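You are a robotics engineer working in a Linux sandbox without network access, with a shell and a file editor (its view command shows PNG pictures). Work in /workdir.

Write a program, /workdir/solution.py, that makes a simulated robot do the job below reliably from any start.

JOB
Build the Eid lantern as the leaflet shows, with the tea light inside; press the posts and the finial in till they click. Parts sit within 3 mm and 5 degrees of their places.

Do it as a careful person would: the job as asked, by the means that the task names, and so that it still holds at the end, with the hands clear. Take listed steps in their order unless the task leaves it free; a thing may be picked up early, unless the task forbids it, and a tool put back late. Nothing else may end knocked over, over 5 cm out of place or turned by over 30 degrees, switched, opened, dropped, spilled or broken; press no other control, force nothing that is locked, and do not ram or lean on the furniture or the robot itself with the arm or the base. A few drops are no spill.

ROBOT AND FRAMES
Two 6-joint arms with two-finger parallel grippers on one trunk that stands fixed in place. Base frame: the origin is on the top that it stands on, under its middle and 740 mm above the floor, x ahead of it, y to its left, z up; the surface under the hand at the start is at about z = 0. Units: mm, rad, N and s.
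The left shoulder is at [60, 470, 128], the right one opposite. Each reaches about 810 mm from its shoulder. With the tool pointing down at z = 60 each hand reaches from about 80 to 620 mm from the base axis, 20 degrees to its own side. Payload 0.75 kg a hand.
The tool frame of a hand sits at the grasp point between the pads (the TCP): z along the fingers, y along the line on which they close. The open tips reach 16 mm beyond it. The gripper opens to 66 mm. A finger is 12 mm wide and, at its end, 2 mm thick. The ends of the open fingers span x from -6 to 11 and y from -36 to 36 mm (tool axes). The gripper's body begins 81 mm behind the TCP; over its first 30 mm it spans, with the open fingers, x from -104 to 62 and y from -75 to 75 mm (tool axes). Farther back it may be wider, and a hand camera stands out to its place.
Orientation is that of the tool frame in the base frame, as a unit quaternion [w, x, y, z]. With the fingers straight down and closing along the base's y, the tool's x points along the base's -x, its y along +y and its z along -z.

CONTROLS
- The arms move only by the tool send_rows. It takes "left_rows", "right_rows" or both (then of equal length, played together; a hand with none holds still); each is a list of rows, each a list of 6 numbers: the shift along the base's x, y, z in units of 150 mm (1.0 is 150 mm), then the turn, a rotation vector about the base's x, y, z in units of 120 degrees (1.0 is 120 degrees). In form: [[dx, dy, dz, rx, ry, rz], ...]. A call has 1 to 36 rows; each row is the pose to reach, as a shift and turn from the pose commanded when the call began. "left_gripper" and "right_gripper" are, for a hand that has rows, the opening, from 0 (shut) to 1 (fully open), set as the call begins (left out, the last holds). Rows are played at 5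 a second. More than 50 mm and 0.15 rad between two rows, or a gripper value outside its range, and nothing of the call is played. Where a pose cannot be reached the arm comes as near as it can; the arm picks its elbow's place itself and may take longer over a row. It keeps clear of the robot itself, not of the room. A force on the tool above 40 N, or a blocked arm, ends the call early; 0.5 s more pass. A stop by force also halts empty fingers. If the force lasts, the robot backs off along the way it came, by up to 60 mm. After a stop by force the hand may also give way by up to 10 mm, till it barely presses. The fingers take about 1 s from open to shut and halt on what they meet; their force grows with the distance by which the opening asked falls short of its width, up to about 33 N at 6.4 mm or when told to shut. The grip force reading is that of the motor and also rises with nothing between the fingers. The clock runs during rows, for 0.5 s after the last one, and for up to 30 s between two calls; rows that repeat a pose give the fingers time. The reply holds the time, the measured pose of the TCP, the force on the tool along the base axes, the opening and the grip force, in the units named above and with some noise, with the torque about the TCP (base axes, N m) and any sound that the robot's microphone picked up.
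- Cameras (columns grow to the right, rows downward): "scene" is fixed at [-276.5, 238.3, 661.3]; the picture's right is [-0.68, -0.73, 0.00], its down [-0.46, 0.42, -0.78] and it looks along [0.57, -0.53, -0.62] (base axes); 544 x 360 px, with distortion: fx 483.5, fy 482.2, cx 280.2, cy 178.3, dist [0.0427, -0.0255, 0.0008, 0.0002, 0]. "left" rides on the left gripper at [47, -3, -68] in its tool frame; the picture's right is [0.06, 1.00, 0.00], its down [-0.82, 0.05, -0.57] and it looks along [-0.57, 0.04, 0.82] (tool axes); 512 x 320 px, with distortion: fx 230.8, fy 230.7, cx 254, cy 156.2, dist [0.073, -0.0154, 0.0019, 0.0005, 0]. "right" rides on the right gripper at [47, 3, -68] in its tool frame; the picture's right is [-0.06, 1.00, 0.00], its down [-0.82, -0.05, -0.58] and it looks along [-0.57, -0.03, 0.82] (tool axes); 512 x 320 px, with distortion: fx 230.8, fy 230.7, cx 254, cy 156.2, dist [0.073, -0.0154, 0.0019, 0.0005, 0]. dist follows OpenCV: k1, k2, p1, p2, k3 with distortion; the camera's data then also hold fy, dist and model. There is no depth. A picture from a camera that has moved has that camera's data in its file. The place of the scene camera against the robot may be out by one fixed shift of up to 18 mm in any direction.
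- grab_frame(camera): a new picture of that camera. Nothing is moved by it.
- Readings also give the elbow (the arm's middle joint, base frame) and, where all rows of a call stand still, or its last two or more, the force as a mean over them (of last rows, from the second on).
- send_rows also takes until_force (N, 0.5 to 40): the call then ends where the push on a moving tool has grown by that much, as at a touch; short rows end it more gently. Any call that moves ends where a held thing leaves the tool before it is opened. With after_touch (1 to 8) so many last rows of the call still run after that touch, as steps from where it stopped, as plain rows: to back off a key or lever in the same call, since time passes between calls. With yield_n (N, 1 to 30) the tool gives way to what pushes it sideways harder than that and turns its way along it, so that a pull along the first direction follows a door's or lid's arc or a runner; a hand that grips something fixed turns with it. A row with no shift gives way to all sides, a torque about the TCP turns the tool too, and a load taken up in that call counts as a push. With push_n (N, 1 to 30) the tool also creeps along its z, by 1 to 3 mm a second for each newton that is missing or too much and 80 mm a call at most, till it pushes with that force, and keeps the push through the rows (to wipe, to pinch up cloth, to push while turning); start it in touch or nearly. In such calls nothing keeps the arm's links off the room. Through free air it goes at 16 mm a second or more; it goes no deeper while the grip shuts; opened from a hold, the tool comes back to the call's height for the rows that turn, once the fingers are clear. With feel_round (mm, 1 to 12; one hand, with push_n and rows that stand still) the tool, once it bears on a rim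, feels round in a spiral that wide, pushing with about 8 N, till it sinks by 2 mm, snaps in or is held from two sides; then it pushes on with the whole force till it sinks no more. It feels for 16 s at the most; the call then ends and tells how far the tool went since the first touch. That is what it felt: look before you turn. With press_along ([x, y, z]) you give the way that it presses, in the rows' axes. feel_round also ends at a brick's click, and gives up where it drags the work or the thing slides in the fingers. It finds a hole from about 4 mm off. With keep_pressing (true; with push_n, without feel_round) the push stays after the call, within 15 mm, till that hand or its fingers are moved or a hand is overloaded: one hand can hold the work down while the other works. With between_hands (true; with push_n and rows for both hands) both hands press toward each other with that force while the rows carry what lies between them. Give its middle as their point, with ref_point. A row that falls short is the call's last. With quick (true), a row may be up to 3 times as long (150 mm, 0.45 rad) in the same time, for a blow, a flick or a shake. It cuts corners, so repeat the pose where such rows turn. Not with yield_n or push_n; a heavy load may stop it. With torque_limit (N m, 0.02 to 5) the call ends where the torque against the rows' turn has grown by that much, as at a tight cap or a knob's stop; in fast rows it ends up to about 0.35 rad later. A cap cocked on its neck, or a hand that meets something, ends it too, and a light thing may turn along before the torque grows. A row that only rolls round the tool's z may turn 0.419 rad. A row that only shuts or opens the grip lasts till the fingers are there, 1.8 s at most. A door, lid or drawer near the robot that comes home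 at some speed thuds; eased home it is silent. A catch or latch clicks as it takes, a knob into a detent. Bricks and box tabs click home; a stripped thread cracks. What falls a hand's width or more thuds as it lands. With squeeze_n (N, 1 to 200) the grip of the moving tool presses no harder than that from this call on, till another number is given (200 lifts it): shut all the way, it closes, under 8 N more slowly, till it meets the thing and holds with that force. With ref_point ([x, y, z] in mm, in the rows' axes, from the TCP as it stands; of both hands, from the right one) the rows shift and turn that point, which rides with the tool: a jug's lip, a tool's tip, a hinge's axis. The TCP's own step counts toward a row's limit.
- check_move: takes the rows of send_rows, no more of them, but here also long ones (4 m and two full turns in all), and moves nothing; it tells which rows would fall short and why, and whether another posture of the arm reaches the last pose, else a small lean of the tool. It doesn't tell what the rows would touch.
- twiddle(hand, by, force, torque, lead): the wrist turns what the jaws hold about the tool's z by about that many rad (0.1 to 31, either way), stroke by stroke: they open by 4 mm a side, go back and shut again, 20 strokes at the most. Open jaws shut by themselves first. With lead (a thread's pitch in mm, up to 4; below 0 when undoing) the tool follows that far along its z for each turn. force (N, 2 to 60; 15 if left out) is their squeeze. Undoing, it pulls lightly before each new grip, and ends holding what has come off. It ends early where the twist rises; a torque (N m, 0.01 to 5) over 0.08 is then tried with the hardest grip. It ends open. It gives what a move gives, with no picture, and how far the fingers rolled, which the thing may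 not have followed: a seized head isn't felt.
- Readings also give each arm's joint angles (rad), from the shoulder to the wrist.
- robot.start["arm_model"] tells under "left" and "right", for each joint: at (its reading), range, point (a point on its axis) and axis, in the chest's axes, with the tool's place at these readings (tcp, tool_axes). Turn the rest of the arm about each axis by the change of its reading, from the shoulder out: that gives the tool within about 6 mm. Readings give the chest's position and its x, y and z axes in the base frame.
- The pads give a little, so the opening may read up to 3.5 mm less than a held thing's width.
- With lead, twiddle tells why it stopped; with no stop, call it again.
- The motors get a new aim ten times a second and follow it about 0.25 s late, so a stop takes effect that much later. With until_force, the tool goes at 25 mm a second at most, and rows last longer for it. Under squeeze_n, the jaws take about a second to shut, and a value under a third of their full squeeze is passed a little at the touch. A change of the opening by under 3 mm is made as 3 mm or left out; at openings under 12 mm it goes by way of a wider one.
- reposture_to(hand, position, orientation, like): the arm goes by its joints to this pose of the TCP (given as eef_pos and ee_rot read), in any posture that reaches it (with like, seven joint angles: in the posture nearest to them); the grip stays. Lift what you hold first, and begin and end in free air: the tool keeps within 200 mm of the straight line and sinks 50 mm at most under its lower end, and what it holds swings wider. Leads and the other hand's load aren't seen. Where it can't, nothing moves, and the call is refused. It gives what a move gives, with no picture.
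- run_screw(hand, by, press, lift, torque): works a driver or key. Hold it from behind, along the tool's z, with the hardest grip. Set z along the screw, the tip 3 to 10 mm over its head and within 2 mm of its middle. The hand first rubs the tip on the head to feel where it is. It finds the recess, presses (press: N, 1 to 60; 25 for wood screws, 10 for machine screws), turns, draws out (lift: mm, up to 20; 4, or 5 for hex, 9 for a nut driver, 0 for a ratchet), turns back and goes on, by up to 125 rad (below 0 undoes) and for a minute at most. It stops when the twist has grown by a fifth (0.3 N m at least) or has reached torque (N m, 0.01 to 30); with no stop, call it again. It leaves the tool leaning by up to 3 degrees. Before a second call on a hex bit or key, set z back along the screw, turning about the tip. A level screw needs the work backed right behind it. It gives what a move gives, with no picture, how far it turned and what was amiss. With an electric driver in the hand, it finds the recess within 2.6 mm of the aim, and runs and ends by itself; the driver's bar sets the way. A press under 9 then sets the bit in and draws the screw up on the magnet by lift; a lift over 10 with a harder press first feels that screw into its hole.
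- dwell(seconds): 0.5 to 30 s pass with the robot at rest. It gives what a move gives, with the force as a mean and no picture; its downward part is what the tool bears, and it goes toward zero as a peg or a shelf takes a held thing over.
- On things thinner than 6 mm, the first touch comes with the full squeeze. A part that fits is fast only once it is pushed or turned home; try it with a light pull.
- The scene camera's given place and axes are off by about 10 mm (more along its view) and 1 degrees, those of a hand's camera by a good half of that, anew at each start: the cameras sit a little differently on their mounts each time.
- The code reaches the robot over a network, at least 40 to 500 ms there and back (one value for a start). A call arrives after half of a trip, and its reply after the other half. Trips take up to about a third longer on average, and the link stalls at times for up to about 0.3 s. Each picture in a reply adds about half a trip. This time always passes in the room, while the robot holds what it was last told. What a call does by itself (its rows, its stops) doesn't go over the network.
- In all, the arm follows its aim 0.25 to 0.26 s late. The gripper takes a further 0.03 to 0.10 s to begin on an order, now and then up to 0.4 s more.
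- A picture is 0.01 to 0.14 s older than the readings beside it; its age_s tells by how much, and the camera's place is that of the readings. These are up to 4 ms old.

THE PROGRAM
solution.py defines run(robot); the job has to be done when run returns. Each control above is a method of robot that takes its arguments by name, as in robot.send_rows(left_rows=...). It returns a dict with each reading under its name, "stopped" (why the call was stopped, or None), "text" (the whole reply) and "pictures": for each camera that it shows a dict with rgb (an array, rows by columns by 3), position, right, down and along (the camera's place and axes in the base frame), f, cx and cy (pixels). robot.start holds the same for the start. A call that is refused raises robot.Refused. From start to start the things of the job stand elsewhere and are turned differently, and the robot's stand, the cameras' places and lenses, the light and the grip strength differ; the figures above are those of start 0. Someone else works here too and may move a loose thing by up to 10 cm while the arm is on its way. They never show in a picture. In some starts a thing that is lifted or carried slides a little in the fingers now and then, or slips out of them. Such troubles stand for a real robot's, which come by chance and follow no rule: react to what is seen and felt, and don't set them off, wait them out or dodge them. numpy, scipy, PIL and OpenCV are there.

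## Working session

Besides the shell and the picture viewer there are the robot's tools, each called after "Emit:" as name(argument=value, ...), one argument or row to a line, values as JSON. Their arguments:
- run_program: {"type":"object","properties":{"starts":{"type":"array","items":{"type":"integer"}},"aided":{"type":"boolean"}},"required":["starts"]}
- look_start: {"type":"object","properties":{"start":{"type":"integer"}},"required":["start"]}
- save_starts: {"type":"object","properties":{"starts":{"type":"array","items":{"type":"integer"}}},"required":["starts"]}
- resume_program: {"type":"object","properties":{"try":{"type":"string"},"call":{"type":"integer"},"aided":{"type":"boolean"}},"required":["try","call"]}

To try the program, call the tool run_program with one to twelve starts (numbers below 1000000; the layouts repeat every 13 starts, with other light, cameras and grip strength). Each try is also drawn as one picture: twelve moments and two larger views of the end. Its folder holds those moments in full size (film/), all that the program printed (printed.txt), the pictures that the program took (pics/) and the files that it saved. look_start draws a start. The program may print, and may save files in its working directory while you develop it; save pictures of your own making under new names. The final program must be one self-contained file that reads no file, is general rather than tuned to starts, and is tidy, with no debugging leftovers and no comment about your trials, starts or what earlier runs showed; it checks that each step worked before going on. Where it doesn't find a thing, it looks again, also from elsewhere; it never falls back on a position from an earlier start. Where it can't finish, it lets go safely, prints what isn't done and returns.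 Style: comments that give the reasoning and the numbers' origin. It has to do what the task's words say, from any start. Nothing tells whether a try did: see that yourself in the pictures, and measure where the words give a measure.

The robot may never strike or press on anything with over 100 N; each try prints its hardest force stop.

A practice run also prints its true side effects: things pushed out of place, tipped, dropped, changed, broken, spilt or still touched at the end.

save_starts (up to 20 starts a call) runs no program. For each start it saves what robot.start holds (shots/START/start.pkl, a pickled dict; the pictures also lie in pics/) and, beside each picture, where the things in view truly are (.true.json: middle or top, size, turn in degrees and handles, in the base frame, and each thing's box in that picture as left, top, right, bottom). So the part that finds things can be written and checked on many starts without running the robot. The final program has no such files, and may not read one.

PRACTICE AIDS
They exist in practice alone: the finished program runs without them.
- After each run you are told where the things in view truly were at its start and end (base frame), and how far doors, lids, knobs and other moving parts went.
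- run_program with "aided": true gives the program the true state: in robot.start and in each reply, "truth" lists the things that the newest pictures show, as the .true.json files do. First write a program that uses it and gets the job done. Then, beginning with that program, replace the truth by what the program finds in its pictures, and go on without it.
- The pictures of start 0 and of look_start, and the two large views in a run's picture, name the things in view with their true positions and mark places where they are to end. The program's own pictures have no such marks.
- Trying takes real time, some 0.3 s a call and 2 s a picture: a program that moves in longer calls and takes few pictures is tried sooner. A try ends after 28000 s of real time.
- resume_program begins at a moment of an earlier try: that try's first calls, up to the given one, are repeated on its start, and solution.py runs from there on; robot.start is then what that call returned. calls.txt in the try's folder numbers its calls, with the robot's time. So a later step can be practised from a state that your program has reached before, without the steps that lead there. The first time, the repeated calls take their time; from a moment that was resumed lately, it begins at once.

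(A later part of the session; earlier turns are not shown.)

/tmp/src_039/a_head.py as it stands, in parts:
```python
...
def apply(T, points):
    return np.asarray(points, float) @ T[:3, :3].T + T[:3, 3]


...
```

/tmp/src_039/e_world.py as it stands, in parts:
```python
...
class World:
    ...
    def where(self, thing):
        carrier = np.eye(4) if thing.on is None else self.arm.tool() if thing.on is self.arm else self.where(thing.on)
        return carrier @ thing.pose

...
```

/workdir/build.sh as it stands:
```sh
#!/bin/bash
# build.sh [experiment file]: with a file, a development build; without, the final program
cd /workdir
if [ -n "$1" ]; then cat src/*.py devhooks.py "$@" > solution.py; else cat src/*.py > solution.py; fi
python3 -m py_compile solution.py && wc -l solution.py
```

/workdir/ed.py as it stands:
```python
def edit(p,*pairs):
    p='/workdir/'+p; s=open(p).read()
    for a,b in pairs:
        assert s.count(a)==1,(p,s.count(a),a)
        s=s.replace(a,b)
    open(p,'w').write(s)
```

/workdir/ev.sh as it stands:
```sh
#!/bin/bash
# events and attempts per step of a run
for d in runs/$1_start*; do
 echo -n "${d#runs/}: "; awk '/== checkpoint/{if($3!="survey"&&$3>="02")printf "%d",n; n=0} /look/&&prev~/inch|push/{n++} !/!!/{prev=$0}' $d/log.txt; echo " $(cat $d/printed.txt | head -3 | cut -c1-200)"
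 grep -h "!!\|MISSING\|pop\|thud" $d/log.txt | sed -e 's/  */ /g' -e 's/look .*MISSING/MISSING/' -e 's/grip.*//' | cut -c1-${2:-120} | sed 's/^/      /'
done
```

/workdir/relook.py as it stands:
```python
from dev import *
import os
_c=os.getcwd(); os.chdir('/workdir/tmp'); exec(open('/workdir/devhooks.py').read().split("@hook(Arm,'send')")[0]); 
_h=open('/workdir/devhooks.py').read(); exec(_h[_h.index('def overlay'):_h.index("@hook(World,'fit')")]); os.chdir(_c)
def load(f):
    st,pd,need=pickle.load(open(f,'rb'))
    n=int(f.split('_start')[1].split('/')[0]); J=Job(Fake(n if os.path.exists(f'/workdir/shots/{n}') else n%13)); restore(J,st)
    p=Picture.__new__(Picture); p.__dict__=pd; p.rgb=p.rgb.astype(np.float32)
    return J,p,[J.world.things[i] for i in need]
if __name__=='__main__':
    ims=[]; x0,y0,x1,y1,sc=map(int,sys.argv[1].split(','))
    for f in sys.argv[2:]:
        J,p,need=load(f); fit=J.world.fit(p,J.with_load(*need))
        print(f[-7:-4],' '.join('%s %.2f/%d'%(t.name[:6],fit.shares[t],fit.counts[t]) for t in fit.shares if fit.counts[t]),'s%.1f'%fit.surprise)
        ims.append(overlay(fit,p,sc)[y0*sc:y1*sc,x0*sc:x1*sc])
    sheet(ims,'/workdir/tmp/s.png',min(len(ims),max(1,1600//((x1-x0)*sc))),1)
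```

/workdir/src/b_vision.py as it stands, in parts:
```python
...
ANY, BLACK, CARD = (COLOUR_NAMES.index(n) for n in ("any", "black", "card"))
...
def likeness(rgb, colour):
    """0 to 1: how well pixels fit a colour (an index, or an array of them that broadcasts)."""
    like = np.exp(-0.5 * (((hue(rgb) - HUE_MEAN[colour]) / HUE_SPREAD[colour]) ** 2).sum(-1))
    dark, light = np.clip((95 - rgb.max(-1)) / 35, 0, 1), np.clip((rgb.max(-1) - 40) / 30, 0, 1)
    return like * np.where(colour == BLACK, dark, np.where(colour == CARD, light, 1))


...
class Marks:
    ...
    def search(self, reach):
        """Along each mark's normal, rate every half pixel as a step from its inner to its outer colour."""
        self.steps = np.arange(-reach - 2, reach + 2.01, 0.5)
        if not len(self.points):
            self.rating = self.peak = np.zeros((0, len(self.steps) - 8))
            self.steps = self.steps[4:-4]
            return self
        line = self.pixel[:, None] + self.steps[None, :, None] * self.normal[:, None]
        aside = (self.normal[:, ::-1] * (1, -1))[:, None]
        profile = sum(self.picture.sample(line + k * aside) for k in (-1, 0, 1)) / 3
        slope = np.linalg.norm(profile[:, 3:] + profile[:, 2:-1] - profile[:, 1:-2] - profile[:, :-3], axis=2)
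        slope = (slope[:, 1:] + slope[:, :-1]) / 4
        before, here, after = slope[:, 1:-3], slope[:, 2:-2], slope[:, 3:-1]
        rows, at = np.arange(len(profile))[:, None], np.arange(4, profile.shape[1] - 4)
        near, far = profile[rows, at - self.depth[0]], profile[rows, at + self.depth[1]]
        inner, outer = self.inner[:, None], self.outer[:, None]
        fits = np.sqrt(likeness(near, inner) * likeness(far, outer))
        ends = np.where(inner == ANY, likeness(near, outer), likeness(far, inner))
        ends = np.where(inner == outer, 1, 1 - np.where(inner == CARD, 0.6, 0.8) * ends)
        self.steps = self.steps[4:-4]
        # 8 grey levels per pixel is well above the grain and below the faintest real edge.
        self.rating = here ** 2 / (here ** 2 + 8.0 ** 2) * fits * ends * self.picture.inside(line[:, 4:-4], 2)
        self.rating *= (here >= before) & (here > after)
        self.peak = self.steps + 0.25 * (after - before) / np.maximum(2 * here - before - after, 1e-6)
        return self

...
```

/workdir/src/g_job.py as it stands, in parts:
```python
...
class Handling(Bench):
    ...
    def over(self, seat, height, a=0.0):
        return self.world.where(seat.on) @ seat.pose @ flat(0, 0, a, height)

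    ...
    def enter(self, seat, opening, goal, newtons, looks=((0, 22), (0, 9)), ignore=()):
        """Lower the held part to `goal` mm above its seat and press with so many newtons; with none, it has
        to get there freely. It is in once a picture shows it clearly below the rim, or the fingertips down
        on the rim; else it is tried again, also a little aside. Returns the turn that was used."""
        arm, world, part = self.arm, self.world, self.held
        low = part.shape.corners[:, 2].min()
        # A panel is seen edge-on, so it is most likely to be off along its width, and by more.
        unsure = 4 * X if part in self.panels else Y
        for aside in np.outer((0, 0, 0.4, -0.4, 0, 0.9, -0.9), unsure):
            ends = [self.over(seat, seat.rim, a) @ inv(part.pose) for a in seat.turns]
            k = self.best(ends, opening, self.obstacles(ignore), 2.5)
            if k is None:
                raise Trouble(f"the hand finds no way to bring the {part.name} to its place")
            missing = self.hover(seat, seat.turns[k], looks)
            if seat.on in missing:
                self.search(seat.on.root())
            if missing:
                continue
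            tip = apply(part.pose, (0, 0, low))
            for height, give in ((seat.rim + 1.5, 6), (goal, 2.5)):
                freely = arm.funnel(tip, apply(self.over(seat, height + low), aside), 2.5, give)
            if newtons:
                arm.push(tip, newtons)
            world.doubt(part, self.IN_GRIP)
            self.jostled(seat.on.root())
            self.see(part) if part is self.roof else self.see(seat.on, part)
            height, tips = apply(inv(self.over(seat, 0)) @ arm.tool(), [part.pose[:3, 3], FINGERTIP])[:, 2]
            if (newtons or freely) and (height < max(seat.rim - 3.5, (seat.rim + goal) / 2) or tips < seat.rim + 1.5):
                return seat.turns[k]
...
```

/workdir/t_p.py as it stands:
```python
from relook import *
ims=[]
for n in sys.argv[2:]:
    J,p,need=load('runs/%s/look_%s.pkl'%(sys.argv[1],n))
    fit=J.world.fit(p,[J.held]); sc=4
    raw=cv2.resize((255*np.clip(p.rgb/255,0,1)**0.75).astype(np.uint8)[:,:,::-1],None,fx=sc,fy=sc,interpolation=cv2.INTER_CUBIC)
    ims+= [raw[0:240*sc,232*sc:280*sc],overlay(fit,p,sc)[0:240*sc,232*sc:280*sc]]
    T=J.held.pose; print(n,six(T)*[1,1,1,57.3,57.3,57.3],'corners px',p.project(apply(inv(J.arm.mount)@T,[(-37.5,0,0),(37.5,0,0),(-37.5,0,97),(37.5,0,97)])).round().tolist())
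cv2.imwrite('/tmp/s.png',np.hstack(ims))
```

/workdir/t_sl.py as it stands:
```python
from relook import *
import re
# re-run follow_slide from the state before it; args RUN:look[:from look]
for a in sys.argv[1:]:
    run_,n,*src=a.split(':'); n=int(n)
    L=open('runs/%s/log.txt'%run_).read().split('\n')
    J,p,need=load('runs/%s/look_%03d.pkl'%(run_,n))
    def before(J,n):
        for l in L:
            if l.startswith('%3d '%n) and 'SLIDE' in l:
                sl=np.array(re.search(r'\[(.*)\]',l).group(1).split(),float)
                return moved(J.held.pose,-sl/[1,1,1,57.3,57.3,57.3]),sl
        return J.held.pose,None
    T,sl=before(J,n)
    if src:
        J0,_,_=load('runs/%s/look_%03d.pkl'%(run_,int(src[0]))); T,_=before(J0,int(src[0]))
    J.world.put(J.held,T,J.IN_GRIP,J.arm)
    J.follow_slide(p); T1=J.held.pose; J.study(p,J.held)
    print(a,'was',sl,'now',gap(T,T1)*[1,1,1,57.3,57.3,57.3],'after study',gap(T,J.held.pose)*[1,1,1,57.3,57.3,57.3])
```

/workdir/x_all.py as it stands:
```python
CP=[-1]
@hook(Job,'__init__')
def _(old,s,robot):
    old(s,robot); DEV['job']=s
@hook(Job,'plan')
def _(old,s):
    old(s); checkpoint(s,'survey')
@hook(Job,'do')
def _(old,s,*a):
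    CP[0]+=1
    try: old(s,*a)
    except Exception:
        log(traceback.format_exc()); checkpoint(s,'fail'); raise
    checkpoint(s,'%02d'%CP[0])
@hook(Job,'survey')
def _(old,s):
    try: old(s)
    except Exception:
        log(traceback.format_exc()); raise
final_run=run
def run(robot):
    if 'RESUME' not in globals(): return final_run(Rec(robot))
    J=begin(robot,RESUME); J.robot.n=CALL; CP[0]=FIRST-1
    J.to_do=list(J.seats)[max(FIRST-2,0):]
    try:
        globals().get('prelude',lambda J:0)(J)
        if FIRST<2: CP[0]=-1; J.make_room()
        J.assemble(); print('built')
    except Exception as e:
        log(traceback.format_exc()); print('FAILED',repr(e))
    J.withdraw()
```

```bash
cd /workdir && ./ev.sh 040; head -30 runs/040_start28/log.txt | cut -c1-220; python3 t_p.py 040_start28 $(grep "look.*held" runs/040_start28/log.txt | head -3 | cut -c1-3); awk '/== checkpoint 11/{f=1} f' runs/039_start29/log.txt | cut -c1-200 | head -100
```

```text
040_start28: 111 built
      390 MISSING ['finial'] -> tool [ 236.8 -199.9 251.8]
      390 MISSING ['finial'] -> tool [ 236.8 -199.9 251.9]
280  383.5 travel   tool [430.8  31.7 156.2] F [-3.7 -4.1 -1.1] o19.8  
281   look rack 1.00/137 green  1.00/38 s1.7   -> tool [431.1  31.5 155.8]
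282  384.9 straight tool [430.7  32.4 114.8] F [-0.2 -0.2  0.5] o19.8  
283   look rack 0.78/222 green  0.83/52 s3.0   -> tool [430.6  32.3 114.2]
284  386.1 straight tool [431.5  32.  104.3] F [-2.3 -2.9 -0.1] o19.8  
285  387.0 inch     tool [432.4  32.4  99.9] F [1.2 0.8 1.1] o19.8  
286  388.0 inch     tool [431.7  32.1  95.3] F [3.3 3.5 0.1] o19.8  
287  389.6 grip     tool [431.3  32.   95.2] F [2.1 1.9 1.2] o0.9  
288  391.4 straight held [ 55.2  269.29  26.85] [ 1.76  2.03 31.82] F [4.9 5.5 0. ] o0.9  
289  394.3 travel   held [ 41.5   -0.38 140.68] [-0.12 -0.15  0.06] F [1.9 0.8 0.7] o0.9  
290   look post 0.95/21 post 0.86/37 purple 1.00/26 green  0.75/8 green  0.45/60 s1.5  grip [-0.21  0.22  0.97 -0.04 -0.56  0.14] -> held [ 41.49   0.56 140.47] [-0.21  0.44  0.18]
291  396.5 straight held [ 42.42  -0.65 127.19] [ 0.17 -0.13  0.  ] F [ 0.7 -0.4  0.5] o0.9  
292   look post 0.73/55 post 0.74/42 purple 1.00/26 green  0.94/16 green  0.50/58 s2.3  grip [-0.13 -0.08  0.24  0.04 -0.24 -0.02] -> held [ 42.66  -0.51 127.27] [0.15 0.13 0.05]
293  398.3 inch     held [ 42.87  -0.57 124.43] [ 0.27  0.04 -0.01] F [ 0.1 -0.1  1. ] o0.9  
294  399.3 inch     held [ 42.48  -0.14 122.23] [ 0.27  0.04 -0.  ] F [ 0.5 -0.1  0.8] o0.9  
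295  400.3 inch     held [ 41.23  -0.38 118.51] [ 0.13 -0.13  0.05] F [ 0.  -1.   1.5] o0.9  
296  401.2 inch     held [ 42.23   0.09 117.63] [ 0.36 -0.03 -0.01] F [ 0.4 -0.2  0.5] o0.9  
297  402.2 inch     held [ 42.25   0.16 114.42] [ 0.4  -0.03  0.16] F [-0.3  0.6  0.1] o0.9  
298  403.2 inch     held [ 41.97   0.22 112.22] [ 0.36 -0.03  0.01] F [0.5 0.7 0.9] o0.9  
299  404.2 inch     held [ 41.8    0.18 109.38] [ 0.21 -0.06  0.06] F [0.2 0.1 1.2] o0.9  
300  405.1 inch     held [ 41.56   0.33 107.48] [ 0.21 -0.06  0.07] F [ 1.  -0.1  0.7] o0.9  
301  406.1 inch     held [ 41.3    0.01 104.36] [ 0.42 -0.    0.61] F [1.  1.1 1.1] o0.9  
302   look base 1.00/3 post 0.97/32 post 0.61/57 purple 1.00/28 green  0.96/28 green  0.43/60 s1.3  grip [ 0.15 -0.07 -0.23  0.12  0.34  0.04] -> held [ 41.56  -0.48 105.1 ] [ 0.53 -0.32  0.35]
303  408.8 inch     held [41.67 -0.9  89.96] [ 0.46 -0.44  0.44] F [1.  0.  1.8] o0.9  
304  410.3 inch     held [42.35 -0.81 74.51] [ 0.38 -0.36 -0.08] F [ 0.2 -1.1  1.7] o0.9  
305  411.9 inch     held [42.67 -0.69 59.46] [ 0.44 -0.47 -0.12] F [ 0.5 -0.1  1.2] o0.9  
306  413.5 inch     held [42.62 -0.69 45.29] [ 0.44 -0.49 -0.08] F [ 0.9 -1.3  2.1] o0.9  
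307  415.1 inch     held [43.2  -0.27 31.16] [ 0.61 -0.41 -0.24] F [ 1.7 -2.5  2.3] o0.9  
308  416.5 inch     held [42.9  -0.38 18.89] [ 0.69 -0.32 -0.15] F [ 1.5 -0.1  1.6] o0.9  
309  417.6 relax    held [42.88 -0.28 18.59] [ 0.69 -0.32 -0.15] F [ 0.9  0.1 -1.7] o0.9  
290 [  43.09    0.     75.9  -173.21    0.     49.01] corners px [[253.0, 58.0], [243.0, -99.0], [257.0, 195.0], [246.0, 114.0]]
292 [ 42.89   0.22  76.88 173.37   0.2  -48.15] corners px [[253.0, 59.0], [244.0, -98.0], [257.0, 194.0], [247.0, 110.0]]
302 [ 42.75   0.13  77.11 173.51   0.19 -47.79] corners px [[253.0, 59.0], [244.0, -98.0], [257.0, 194.0], [246.0, 108.0]]
== checkpoint 11 call 349 t 583.2
350  588.2 travel   tool [ 308.8 -219.2   77.9] F [0.6 0.4 0.2] o27.2  
351   look finial 0.96/47 s2.1   -> tool [ 307.7 -220.1   77.9]
352  590.8 straight tool [ 316.4 -228.1   36.3] F [0.1 1.7 0.2] o27.2  
353   look finial 0.71/126 s3.7   -> tool [ 315.5 -228.3   35.5]
354  592.6 straight tool [ 318.4 -231.2   22.4] F [-0.5  0.2  0.8] o27.2  
355  593.8 inch     tool [ 320.2 -231.8   19. ] F [0.  0.6 1.1] o27.2  
356  595.1 inch     tool [ 320.1 -232.    18.6] F [-6.7 -4.8 13.2] o26.9  
357  596.5 relax    tool [ 320.  -231.9   18.6] F [-0.2 -0.2  0. ] o26.9  
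358  598.7 grip     tool [ 320.5 -232.4   18.8] F [-0.3 -0.8 -0.1] o16.2  
359  600.8 straight held [-100.48  -28.27   29.14] [84.53 39.48 33.88] F [-0.3  0.1 -1.8] o16.2  
360  608.7 travel   held [ -1.34   3.28 201.04] [-0.34  0.56 15.25] F [-1.9 -3.6 -1.2] o16.2  
361   look roof 0.95/158 finial 0.80/110 s4.5  grip [ 0.9   1.26 -2.27 -6.83  1.32  2.78] -> held [  0.1    5.39 203.49] [-2.07  0.8   8.25]
362  611.5 straight held [ -1.8    2.64 189.38] [-0.67  0.47 15.1 ] F [ 1.8  3.4 -0.4] o16.2  
363   !! SLIDE finial [ 0.04 -0.65 -0.55 -0.52 -0.56  1.67]
363   look roof 0.93/166 finial 0.72/113 s1.2  grip [ 0.06  0.11 -0.27 -0.26 -0.1  -0.07] -> held [ -1.37   3.83 190.44] [ 0.36  0.01 13.54]
364  614.2 inch     held [ -0.62   4.91 188.  ] [ 0.55  0.07 14.23] F [2.7 3.4 0.1] o16.2  
365  615.4 inch     held [  0.23   3.5  185.35] [ 0.47  0.14 14.19] F [ 1.1  2.8 -0.2] o16.2  
366  616.6 inch     held [  0.44   3.56 185.25] [ 0.67 -0.03 14.15] F [2.1 2.1 0.5] o16.2  
367  617.9 inch     held [  0.13   2.76 182.8 ] [ 0.54 -0.06 14.14] F [2.1 3.8 2.1] o16.2  
368  619.1 inch     held [  0.14   2.16 183.11] [ 0.78 -0.36 14.18] F [2.2 4.6 4.6] o16.2  
369  620.4 inch     held [ -0.19   1.75 183.03] [ 0.83 -0.83 13.96] F [3.  4.8 4.8] o16.2  
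370  622.0 push     held [ -0.06   1.69 183.16] [ 0.84 -1.01 13.99] F [-0.2  0.3  7.2] o16.2  
371   look roof 0.97/169 finial 0.72/113 s1.0  grip [ 0.05  0.1  -0.15 -0.34 -0.06 -0.15] -> held [ -0.13   2.19 183.34] [ 0.76 -0.76 13.81]
372  624.8 relax    held [ -0.37   2.13 183.06] [ 0.76 -0.7  13.91] F [-0.4  1.3  1.1] o16.2  
373  626.2 straight held [ -1.24   2.31 196.09] [ 0.86 -0.61 13.72] F [-0.2  0.  -2. ] o16.2  
374  627.7 travel   held [ -0.36   2.6  201.76] [-0.51  0.32  0.21] F [-2.6 -4.3 -1. ] o16.2  
375   look roof 0.95/142 finial 0.75/113 s0.9  grip [ 0.06  0.06 -0.17 -0.04  0.15 -0.1 ] -> held [ -0.59   2.91 201.94] [-0.64  0.38  0.13]
376  630.4 straight held [ -1.15   2.01 189.43] [-0.4   0.46  0.15] F [2.9 4.8 0.7] o16.2  
377   look roof 0.95/131 finial 0.73/113 s0.7  grip [-0.   -0.04  0.01  0.07  0.03  0.05] -> held [ -0.92   2.34 189.77] [-0.39  0.3   0.13]
378  632.8 inch     held [ -0.78   1.71 187.61] [-0.32  0.24  0.25] F [2.2 3.7 0.8] o16.2  
379  634.0 inch     held [ -0.58   1.99 187.  ] [-0.21  0.24  0.35] F [1.6 2.2 0.1] o16.2  
380  635.2 inch     held [ -0.27   2.28 185.66] [0.07 0.09 0.29] F [1.9 3.1 0.3] o16.2  
381  636.4 inch     held [ -0.51   1.69 183.31] [-0.05  0.18  0.33] F [1.  3.  0.3] o16.2  
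382  637.7 inch     held [ -0.5    1.57 183.  ] [ 0.06 -0.18 -0.01] F [1.3 3.4 3.4] o16.2  
383  638.9 inch     held [ -0.72   1.4  182.93] [ 0.15 -0.68 -0.09] F [3.4 4.4 6.3] o16.2  
384  640.5 push     held [ -0.61   1.39 183.05] [ 0.12 -0.84 -0.2 ] F [-0.7  0.8  7.4] o16.2  
385   look roof 0.95/151 finial 0.73/113 s0.7  grip [ 0.06 -0.04  0.06  0.11  0.3   0.09] -> held [ -0.65   1.99 183.25] [-0.1  -1.15 -0.1 ]
386  643.3 relax    held [ -0.61   2.15 183.07] [-0.2  -1.17  0.01] F [-0.3  0.5  0.7] o16.2  
387  644.8 straight held [ -1.29   1.84 196.78] [-0.16 -1.06 -0.1 ] F [-0.9  0.  -2.2] o16.2  
388  646.1 travel   held [ -1.43   2.77 202.42] [-0.32  0.08  0.31] F [-3.2 -3.7 -0.5] o16.2  
389   look roof 0.95/143 finial 0.77/113 s0.8  grip [ 0.04  0.03 -0.12 -0.07 -0.04 -0.1 ] -> held [ -1.37   2.61 202.74] [-0.39  0.21  0.1 ]
390  648.7 straight held [ -1.14   2.83 189.21] [-0.    0.22  0.2 ] F [-0.2  1.3  1.3] o16.2  
391   look roof 0.95/124 finial 0.72/113 s1.4  grip [-0.01 -0.02  0.08  0.01 -0.02  0.02] -> held [ -1.09   3.09 189.4 ] [-0.07  0.18  0.1 ]
392  651.0 inch     held [ -0.35   2.43 185.36] [-0.16  0.29  0.24] F [1.1 1.5 0. ] o16.2  
393  652.2 inch     held [ -0.31   1.83 183.1 ] [-0.22  0.27  0.06] F [0.7 2.2 3.4] o16.2  
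394  653.4 inch     held [ -0.36   1.72 183.07] [-0.41 -0.08  0.04] F [-0.2  4.7  6.1] o16.2  
395  654.7 inch     held [ -0.37   1.54 183.03] [-0.52 -0.59  0.02] F [ 0.6  5.2 10.5] o16.2  
396  656.3 push     held [ -0.35   1.48 183.03] [-0.43 -0.64  0.07] F [-0.4  1.1  7.3] o16.2  
397   look roof 0.97/149 finial 0.73/113 s0.7  grip [-0.15 -0.07  0.25  0.17 -0.06  0.02] -> held [ -0.37   2.08 183.06] [-0.43 -0.75  0.29]
398  659.2 relax    held [ -0.42   2.18 182.7 ] [-0.52 -0.72  0.37] F [1.5 2.5 1.7] o16.2  
399  660.6 straight held [ -1.57   1.63 197.12] [-0.48 -0.72  0.21] F [-0.7  0.5 -1.6] o16.2  
400  661.9 travel   held [ -1.38   2.38 203.02] [-0.48  0.37  0.13] F [-2.5 -4.2 -1.3] o16.2  
401   look roof 0.97/147 finial 0.73/113 s1.0  grip [ 0.13  0.05 -0.14 -0.04  0.16 -0.14] -> held [ -0.97   1.96 203.16] [-0.7   0.36 -0.03]
402  664.7 straight held [ -0.54   2.16 189.2 ] [-0.35  0.43  0.12] F [ 0.2  1.  -0.4] o16.2  
403   look roof 0.91/127 finial 0.74/113 s1.7  grip [-0.05 -0.03  0.06  0.   -0.06  0.05] -> held [ -0.65   2.72 189.26] [-0.39  0.38 -0.02]
404  667.1 inch     held [ -0.29   2.42 185.88] [-0.42  0.45  0.07] F [1.  0.6 0.7] o16.2  
405  668.4 inch     held [ -1.02   2.36 183.67] [-0.23  0.41 -0.26] F [-0.6  0.6  1.8] o16.2  
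406  669.6 inch     held [ -1.21   2.49 181.73] [-0.27  0.45 -0.17] F [-0.3  0.7  1.8] o16.2  
407  670.8 inch     held [ -0.31   3.62 178.31] [-0.29  0.53 -0.02] F [ 0.7 -0.4  1.5] o16.2  
408  672.0 inch     held [  0.06   3.29 176.2 ] [-0.33  0.45  0.02] F [-0.4  1.6  0.5] o16.2  
409  673.3 inch     held [  0.16   3.32 174.98] [-0.32  0.46  0.02] F [-0.4  0.4  0.7] o16.2  
410  674.9 push     held [  0.1    3.14 174.16] [-0.37  0.49  0.11] F [-0.4  0.6  7.4] o16.2  
411   look roof 0.98/215 finial 0.73/113 s1.6  grip [ 0.03 -0.03  0.13  0.05  0.12 -0.02] -> held [ -1.79   3.31 174.28] [-0.52  0.34 -0.07]
412  677.8 relax    held [ -1.91   3.08 174.01] [-0.52  0.32  0.08] F [0.8 1.5 2.1] o16.2  
413  679.7 grip     held [ -2.5    3.31 173.52] [-0.32  0.55 -0.1 ] F [0.4 0.3 0. ] o36.4  
414  681.7 rise     tool [ 428.2 -195.7  227.5] F [-0.2 -0.9 -2.5] o36.4  
415  686.1 travel   tool [ 421.  -300.2  251.3] F [2.5 2.2 1.2] o36.4  
416   look base 1.00/3 post 1.00/12 green  0.00/6 roof 0.95/292 finial 0.65/94 s4.1   -> tool [ 420.7 -299.8  250.2]
417  693.6 travel   tool [ 440.3 -206.1  266.5] F [-4.1 -3.1 -2.7] o28.3  
418   look roof 0.99/283 finial 0.67/76 s3.1   -> tool [ 440.5 -205.2  266.2]
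419  696.7 straight tool [ 438.5 -207.5  225.3] F [3.4 2.3 1.8] o28.3  
420   look roof 0.98/284 finial 0.57/90 s2.7   -> tool [ 438.2 -207.3  225.4]
421  698.7 straight tool [ 438.8 -207.5  212.1] F [3.9 2.7 1.6] o28.3  
422  699.9 inch     tool [ 439.  -207.4  209.7] F [3.3 2.8 1.8] o28.3  
423  701.2 inch     tool [ 438.3 -207.8  205. ] F [3.4 2.  1.7] o28.3  
424  703.4 grip     tool [ 438.1 -207.6  205.1] F [3.5 2.  1.1] o2.0  
425  705.0 push     held [ -0.14   0.91 171.74] [ 0.19  0.36 -0.36] F [ 0.9  0.6 15.9] o2.0  
426  706.8 push     held [ -0.34   1.07 170.84] [ 0.3   0.36 -0.35] F [ 0.1  0.3 18.2] o2.0  heard: snap
427  709.8 relax    held [ -0.29   1.48 170.75] [ 0.31  0.36 -0.35] F [ 1.   1.5 -0.5] o2.0  
428  712.0 grip     held [ -0.74   1.04 170.94] [ 0.31  0.36 -0.35] F [ 0.1  0.1 -0.2] o35.8  
429  714.0 rise     tool [ 437.4 -207.1  249.7] F [-4.4 -3.2 -2. ] o35.8  
430  720.5 travel   tool [ 422.4 -302.5  250.8] F [2.7 1.6 1.6] o35.8  
431   look base 1.00/3 post 0.00/1 post 1.00/12 green  0.00/4 roof 0.95/288 finial 0.53/90 s2.6   -> tool [ 422.  -302.2  250.8]
  seated finial [-0.07  0.09 -0.09 -0.04 -0.03  0.07]
== checkpoint 12 call 431 t 720.5
432  723.8 rise     tool [ 422.2 -303.9  332. ] F [-3.4 -1.6 -3.6] o35.8  
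```

View /tmp/s.png

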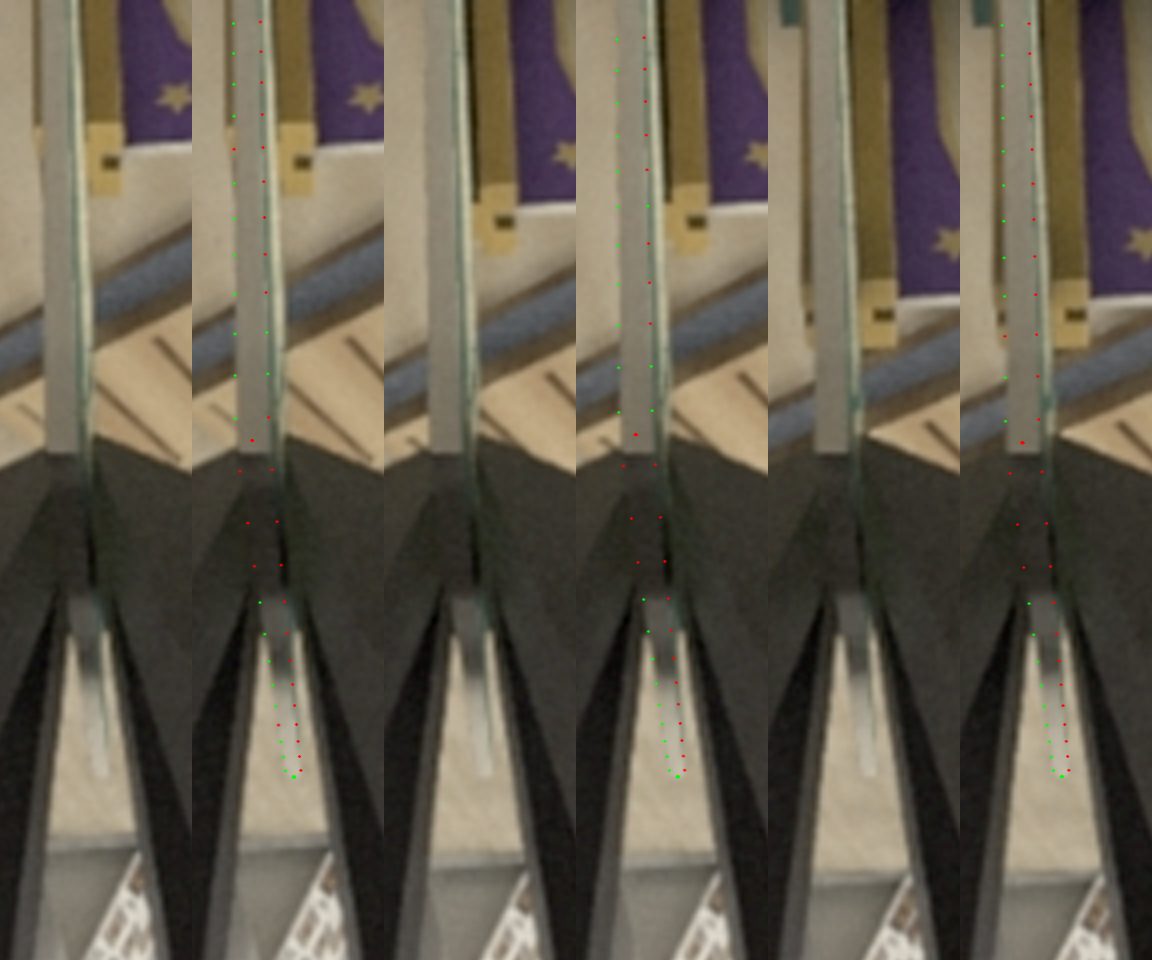

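```bash
cd /workdir && cat > /tmp/e.py <<'EOF'
from ed import edit
edit('src/b_vision.py',
('''        fits = np.sqrt(likeness(near, inner) * likeness(far, outer))
''','''        # One of the rims that meet in a card's corner may lie in deep shade.
        sides = np.array([likeness(near, inner), likeness(far, outer)])
        fits = np.where((inner == CARD) & (outer == CARD), sides.max(0), np.sqrt(sides.prod(0)))
'''))
edit('src/g_job.py',
('''        # A panel is seen edge-on, so it is most likely to be off along its width, and by more.
        unsure = 4 * X if part in self.panels else Y
        for aside in np.outer((0, 0, 0.4, -0.4, 0, 0.9, -0.9), unsure):
''','''        # How far the pictures may be out: a panel is seen edge-on, and the finial is small and round.
        unsure = (4, 0.3) if part in self.panels else (1.2, 1.2) if part is self.finial else (0.6, 0.6)
        for aside in np.array([(0, 0), (0, 0), (0.4, 1), (-0.4, -1), (1, -0.4), (-1, 0.4), (0, 0)]) * unsure:
'''),
('''apply(self.over(seat, height + low), aside)''','''apply(self.over(seat, height + low), (*aside, 0))'''))
EOF
PYTHONPATH=. python3 /tmp/e.py; python3 t_sl.py 033_start22:162 039_start29:292 039_start27:226 039_start27:301 039_start32:299 039_start28:219 040_start28:290 040_start28:292:290 040_start28:302:290 039_start28:289 039_start28:291:289 039_start28:413:289; grep -H "LOST\|MOVED" runs/0[23][0-9]_start*/log.txt | grep -v "^runs/03[4-8]" | sed -e 's/  */ /g' | cut -c6-170; ls runs | awk -F_ '{print $1}' | sort | uniq -c | tr '\n' ' '
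```

```text
033_start22:162 was [ 2.31  0.52  1.37 -0.41  1.48  0.22] now [0. 0. 0. 0. 0. 0.] after study [ 2.41  0.54  0.2  -0.33  1.33  0.19]
039_start29:292 was None now [0. 0. 0. 0. 0. 0.] after study [ 5.49 -0.14  0.39  0.16  3.27  0.  ]
039_start27:226 was None now [0. 0. 0. 0. 0. 0.] after study [-0.07 -0.26 -2.65  0.19 -0.73  0.11]
039_start27:301 was None now [0. 0. 0. 0. 0. 0.] after study [-0.06 -0.3   0.35  0.12 -0.25  0.1 ]
039_start32:299 was None now [0. 0. 0. 0. 0. 0.] after study [-0.08 -0.37  0.26  0.25 -0.17  0.35]
039_start28:219 was None now [0. 0. 0. 0. 0. 0.] after study [ 0.19 -0.29  0.31  0.13 -0.1   0.05]
040_start28:290 was None now [0. 0. 0. 0. 0. 0.] after study [ 0.17  0.17  0.44 -0.01 -0.    0.12]
040_start28:292:290 was None now [0. 0. 0. 0. 0. 0.] after study [ 0.21 -0.1   0.37  0.12  0.01  0.  ]
040_start28:302:290 was None now [0. 0. 0. 0. 0. 0.] after study [ 0.17 -0.03  0.45  0.18  0.01  0.09]
039_start28:289 was [ 4.97  0.34 -5.7  -0.18  3.96  0.11] now [0. 0. 0. 0. 0. 0.] after study [ 0.32  0.02  0.06 -0.03 -0.25  0.12]
039_start28:291:289 was None now [18.67  0.76  8.14 -0.33  6.38  0.08] after study [18.96  1.17  7.75 -0.61  6.44 -0.01]
039_start28:413:289 was [14.4   0.54 11.42 -0.26  3.35  0.14] now [14.47  0.42  9.91 -0.23  3.72  0.15] after study [20.73  0.89  8.58 -0.52  7.25  0.35]
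029_start15/log.txt:!! MOVED crescent finial [ 169. -261. 9.] -> [ 93. -309. 9.] yaw 149.0 tilt 91
029_start17/log.txt:!! MOVED battery tea light [ 349. -537. 18.] -> [ 271. -586. 18.] yaw -108.0 tilt 0
029_start17/log.txt:!! MOVED lantern base [ 281. -193. 18.] -> [ 303. -192. 11.] yaw 176.0 tilt 0
029_start17/log.txt:!! MOVED battery tea light [ 282. -193. 43.] -> [ 303. -192. 36.] yaw 6.0 tilt 0
029_start17/log.txt:!! MOVED battery tea light [ 304. -195. 36.] -> [ 299. -196. 43.] yaw 5.0 tilt 7
029_start17/log.txt:!! MOVED lantern base [ 301. -196. 18.] -> [ 288. -211. 20.] yaw 173.0 tilt 9
029_start17/log.txt:!! MOVED battery tea light [ 299. -196. 43.] -> [ 284. -212. 44.] yaw 3.0 tilt 9
030_start13/log.txt:332 496.6 !! LOST finial held [-121.77 -33.53 36.98] [ 91.12 8.63 -16.41] o0.0 stopped in row 6 (right hand): the held thing left the tool; the c
030_start17/log.txt: 26 66.8 !! LOST finial held [-278.66 -42.4 43.76] [92.05 2.2 2.13] o0.0 stopped in row 10 (right hand): the held thing left the tool; the comman
030_start17/log.txt:347 617.2 !! LOST finial held [-268.76 -34.12 123.6 ] [ 92.91 -14.94 -28. ] o0.0 stopped in row 6 (right hand): the held thing left the tool; the
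030_start17/log.txt:376 679.5 !! LOST finial held [-133.86 -63.92 146.57] [ 19.08 9.24 -33.29] o0.0 stopped in row 21 (right hand): the held thing left the tool; the
030_start18/log.txt:333 568.5 !! LOST finial held [-198.57 175.93 27.94] [ 87.83 -30.21 -28.42] o0.0 stopped in row 6 (right hand): the held thing left the tool; the
032_start13/log.txt:435 645.5 !! LOST finial held [-140.76 -24.53 40.44] [90.16 -1.61 -9.71] o0.0 stopped in row 6 (right hand): the held thing left the tool; the co
033_start22/log.txt:335 531.0 !! LOST finial held [-35.05 -63.07 214.93] [21.46 -8.82 1.21] o0.0 stopped in row 24 (right hand): the held thing left the tool; the co
033_start25/log.txt: 23 50.6 !! LOST finial held [ 7.29 109.39 35.56] [ 86.88 -35.61 -34.2 ] o0.0 stopped in row 17 (right hand): the held thing left the tool; the c
033_start30/log.txt: 27 55.0 !! LOST finial held [-382.48 -0.19 7.2 ] [ 89.2 -19.81 -19.24] o0.0 stopped in row 2 (right hand): the held thing left the tool; the com
039_start28/log.txt:!! MOVED battery tea light [ 327. -212. 43.] -> [ 326. -216. 36.] yaw -69.0 tilt 0
039_start28/log.txt:!! MOVED lantern base [ 327. -217. 11.] -> [ 292. -215. 11.] yaw 167.0 tilt 0
039_start28/log.txt:!! MOVED battery tea light [ 326. -216. 36.] -> [ 292. -214. 36.] yaw -75.0 tilt 0
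039_start32/log.txt:!! MOVED lantern roof [ 320. -487. 37.] -> [ 305. -537. 35.] yaw -106.0 tilt 4
039_start32/log.txt:!! MOVED lantern roof [ 305. -537. 35.] -> [ 303. -550. 31.] yaw -106.0 tilt 0
      1 002       1 003       1 004       1 005       1 006       1 007       1 008       1 009       1 010       1 011       7 012      10 013       1 014       1 015       1 016       1 017       1 018       1 019       1 020       1 021       1 022       2 023       1 024       4 025       8 026       1 027       1 028       6 029       8 030       1 031       3 032       6 033       1 034       1 035       1 036       1 037       1 038       6 039       1 040 
```

```bash
cd /workdir && ./build.sh x_all.py
```

```text
2076 solution.py
```

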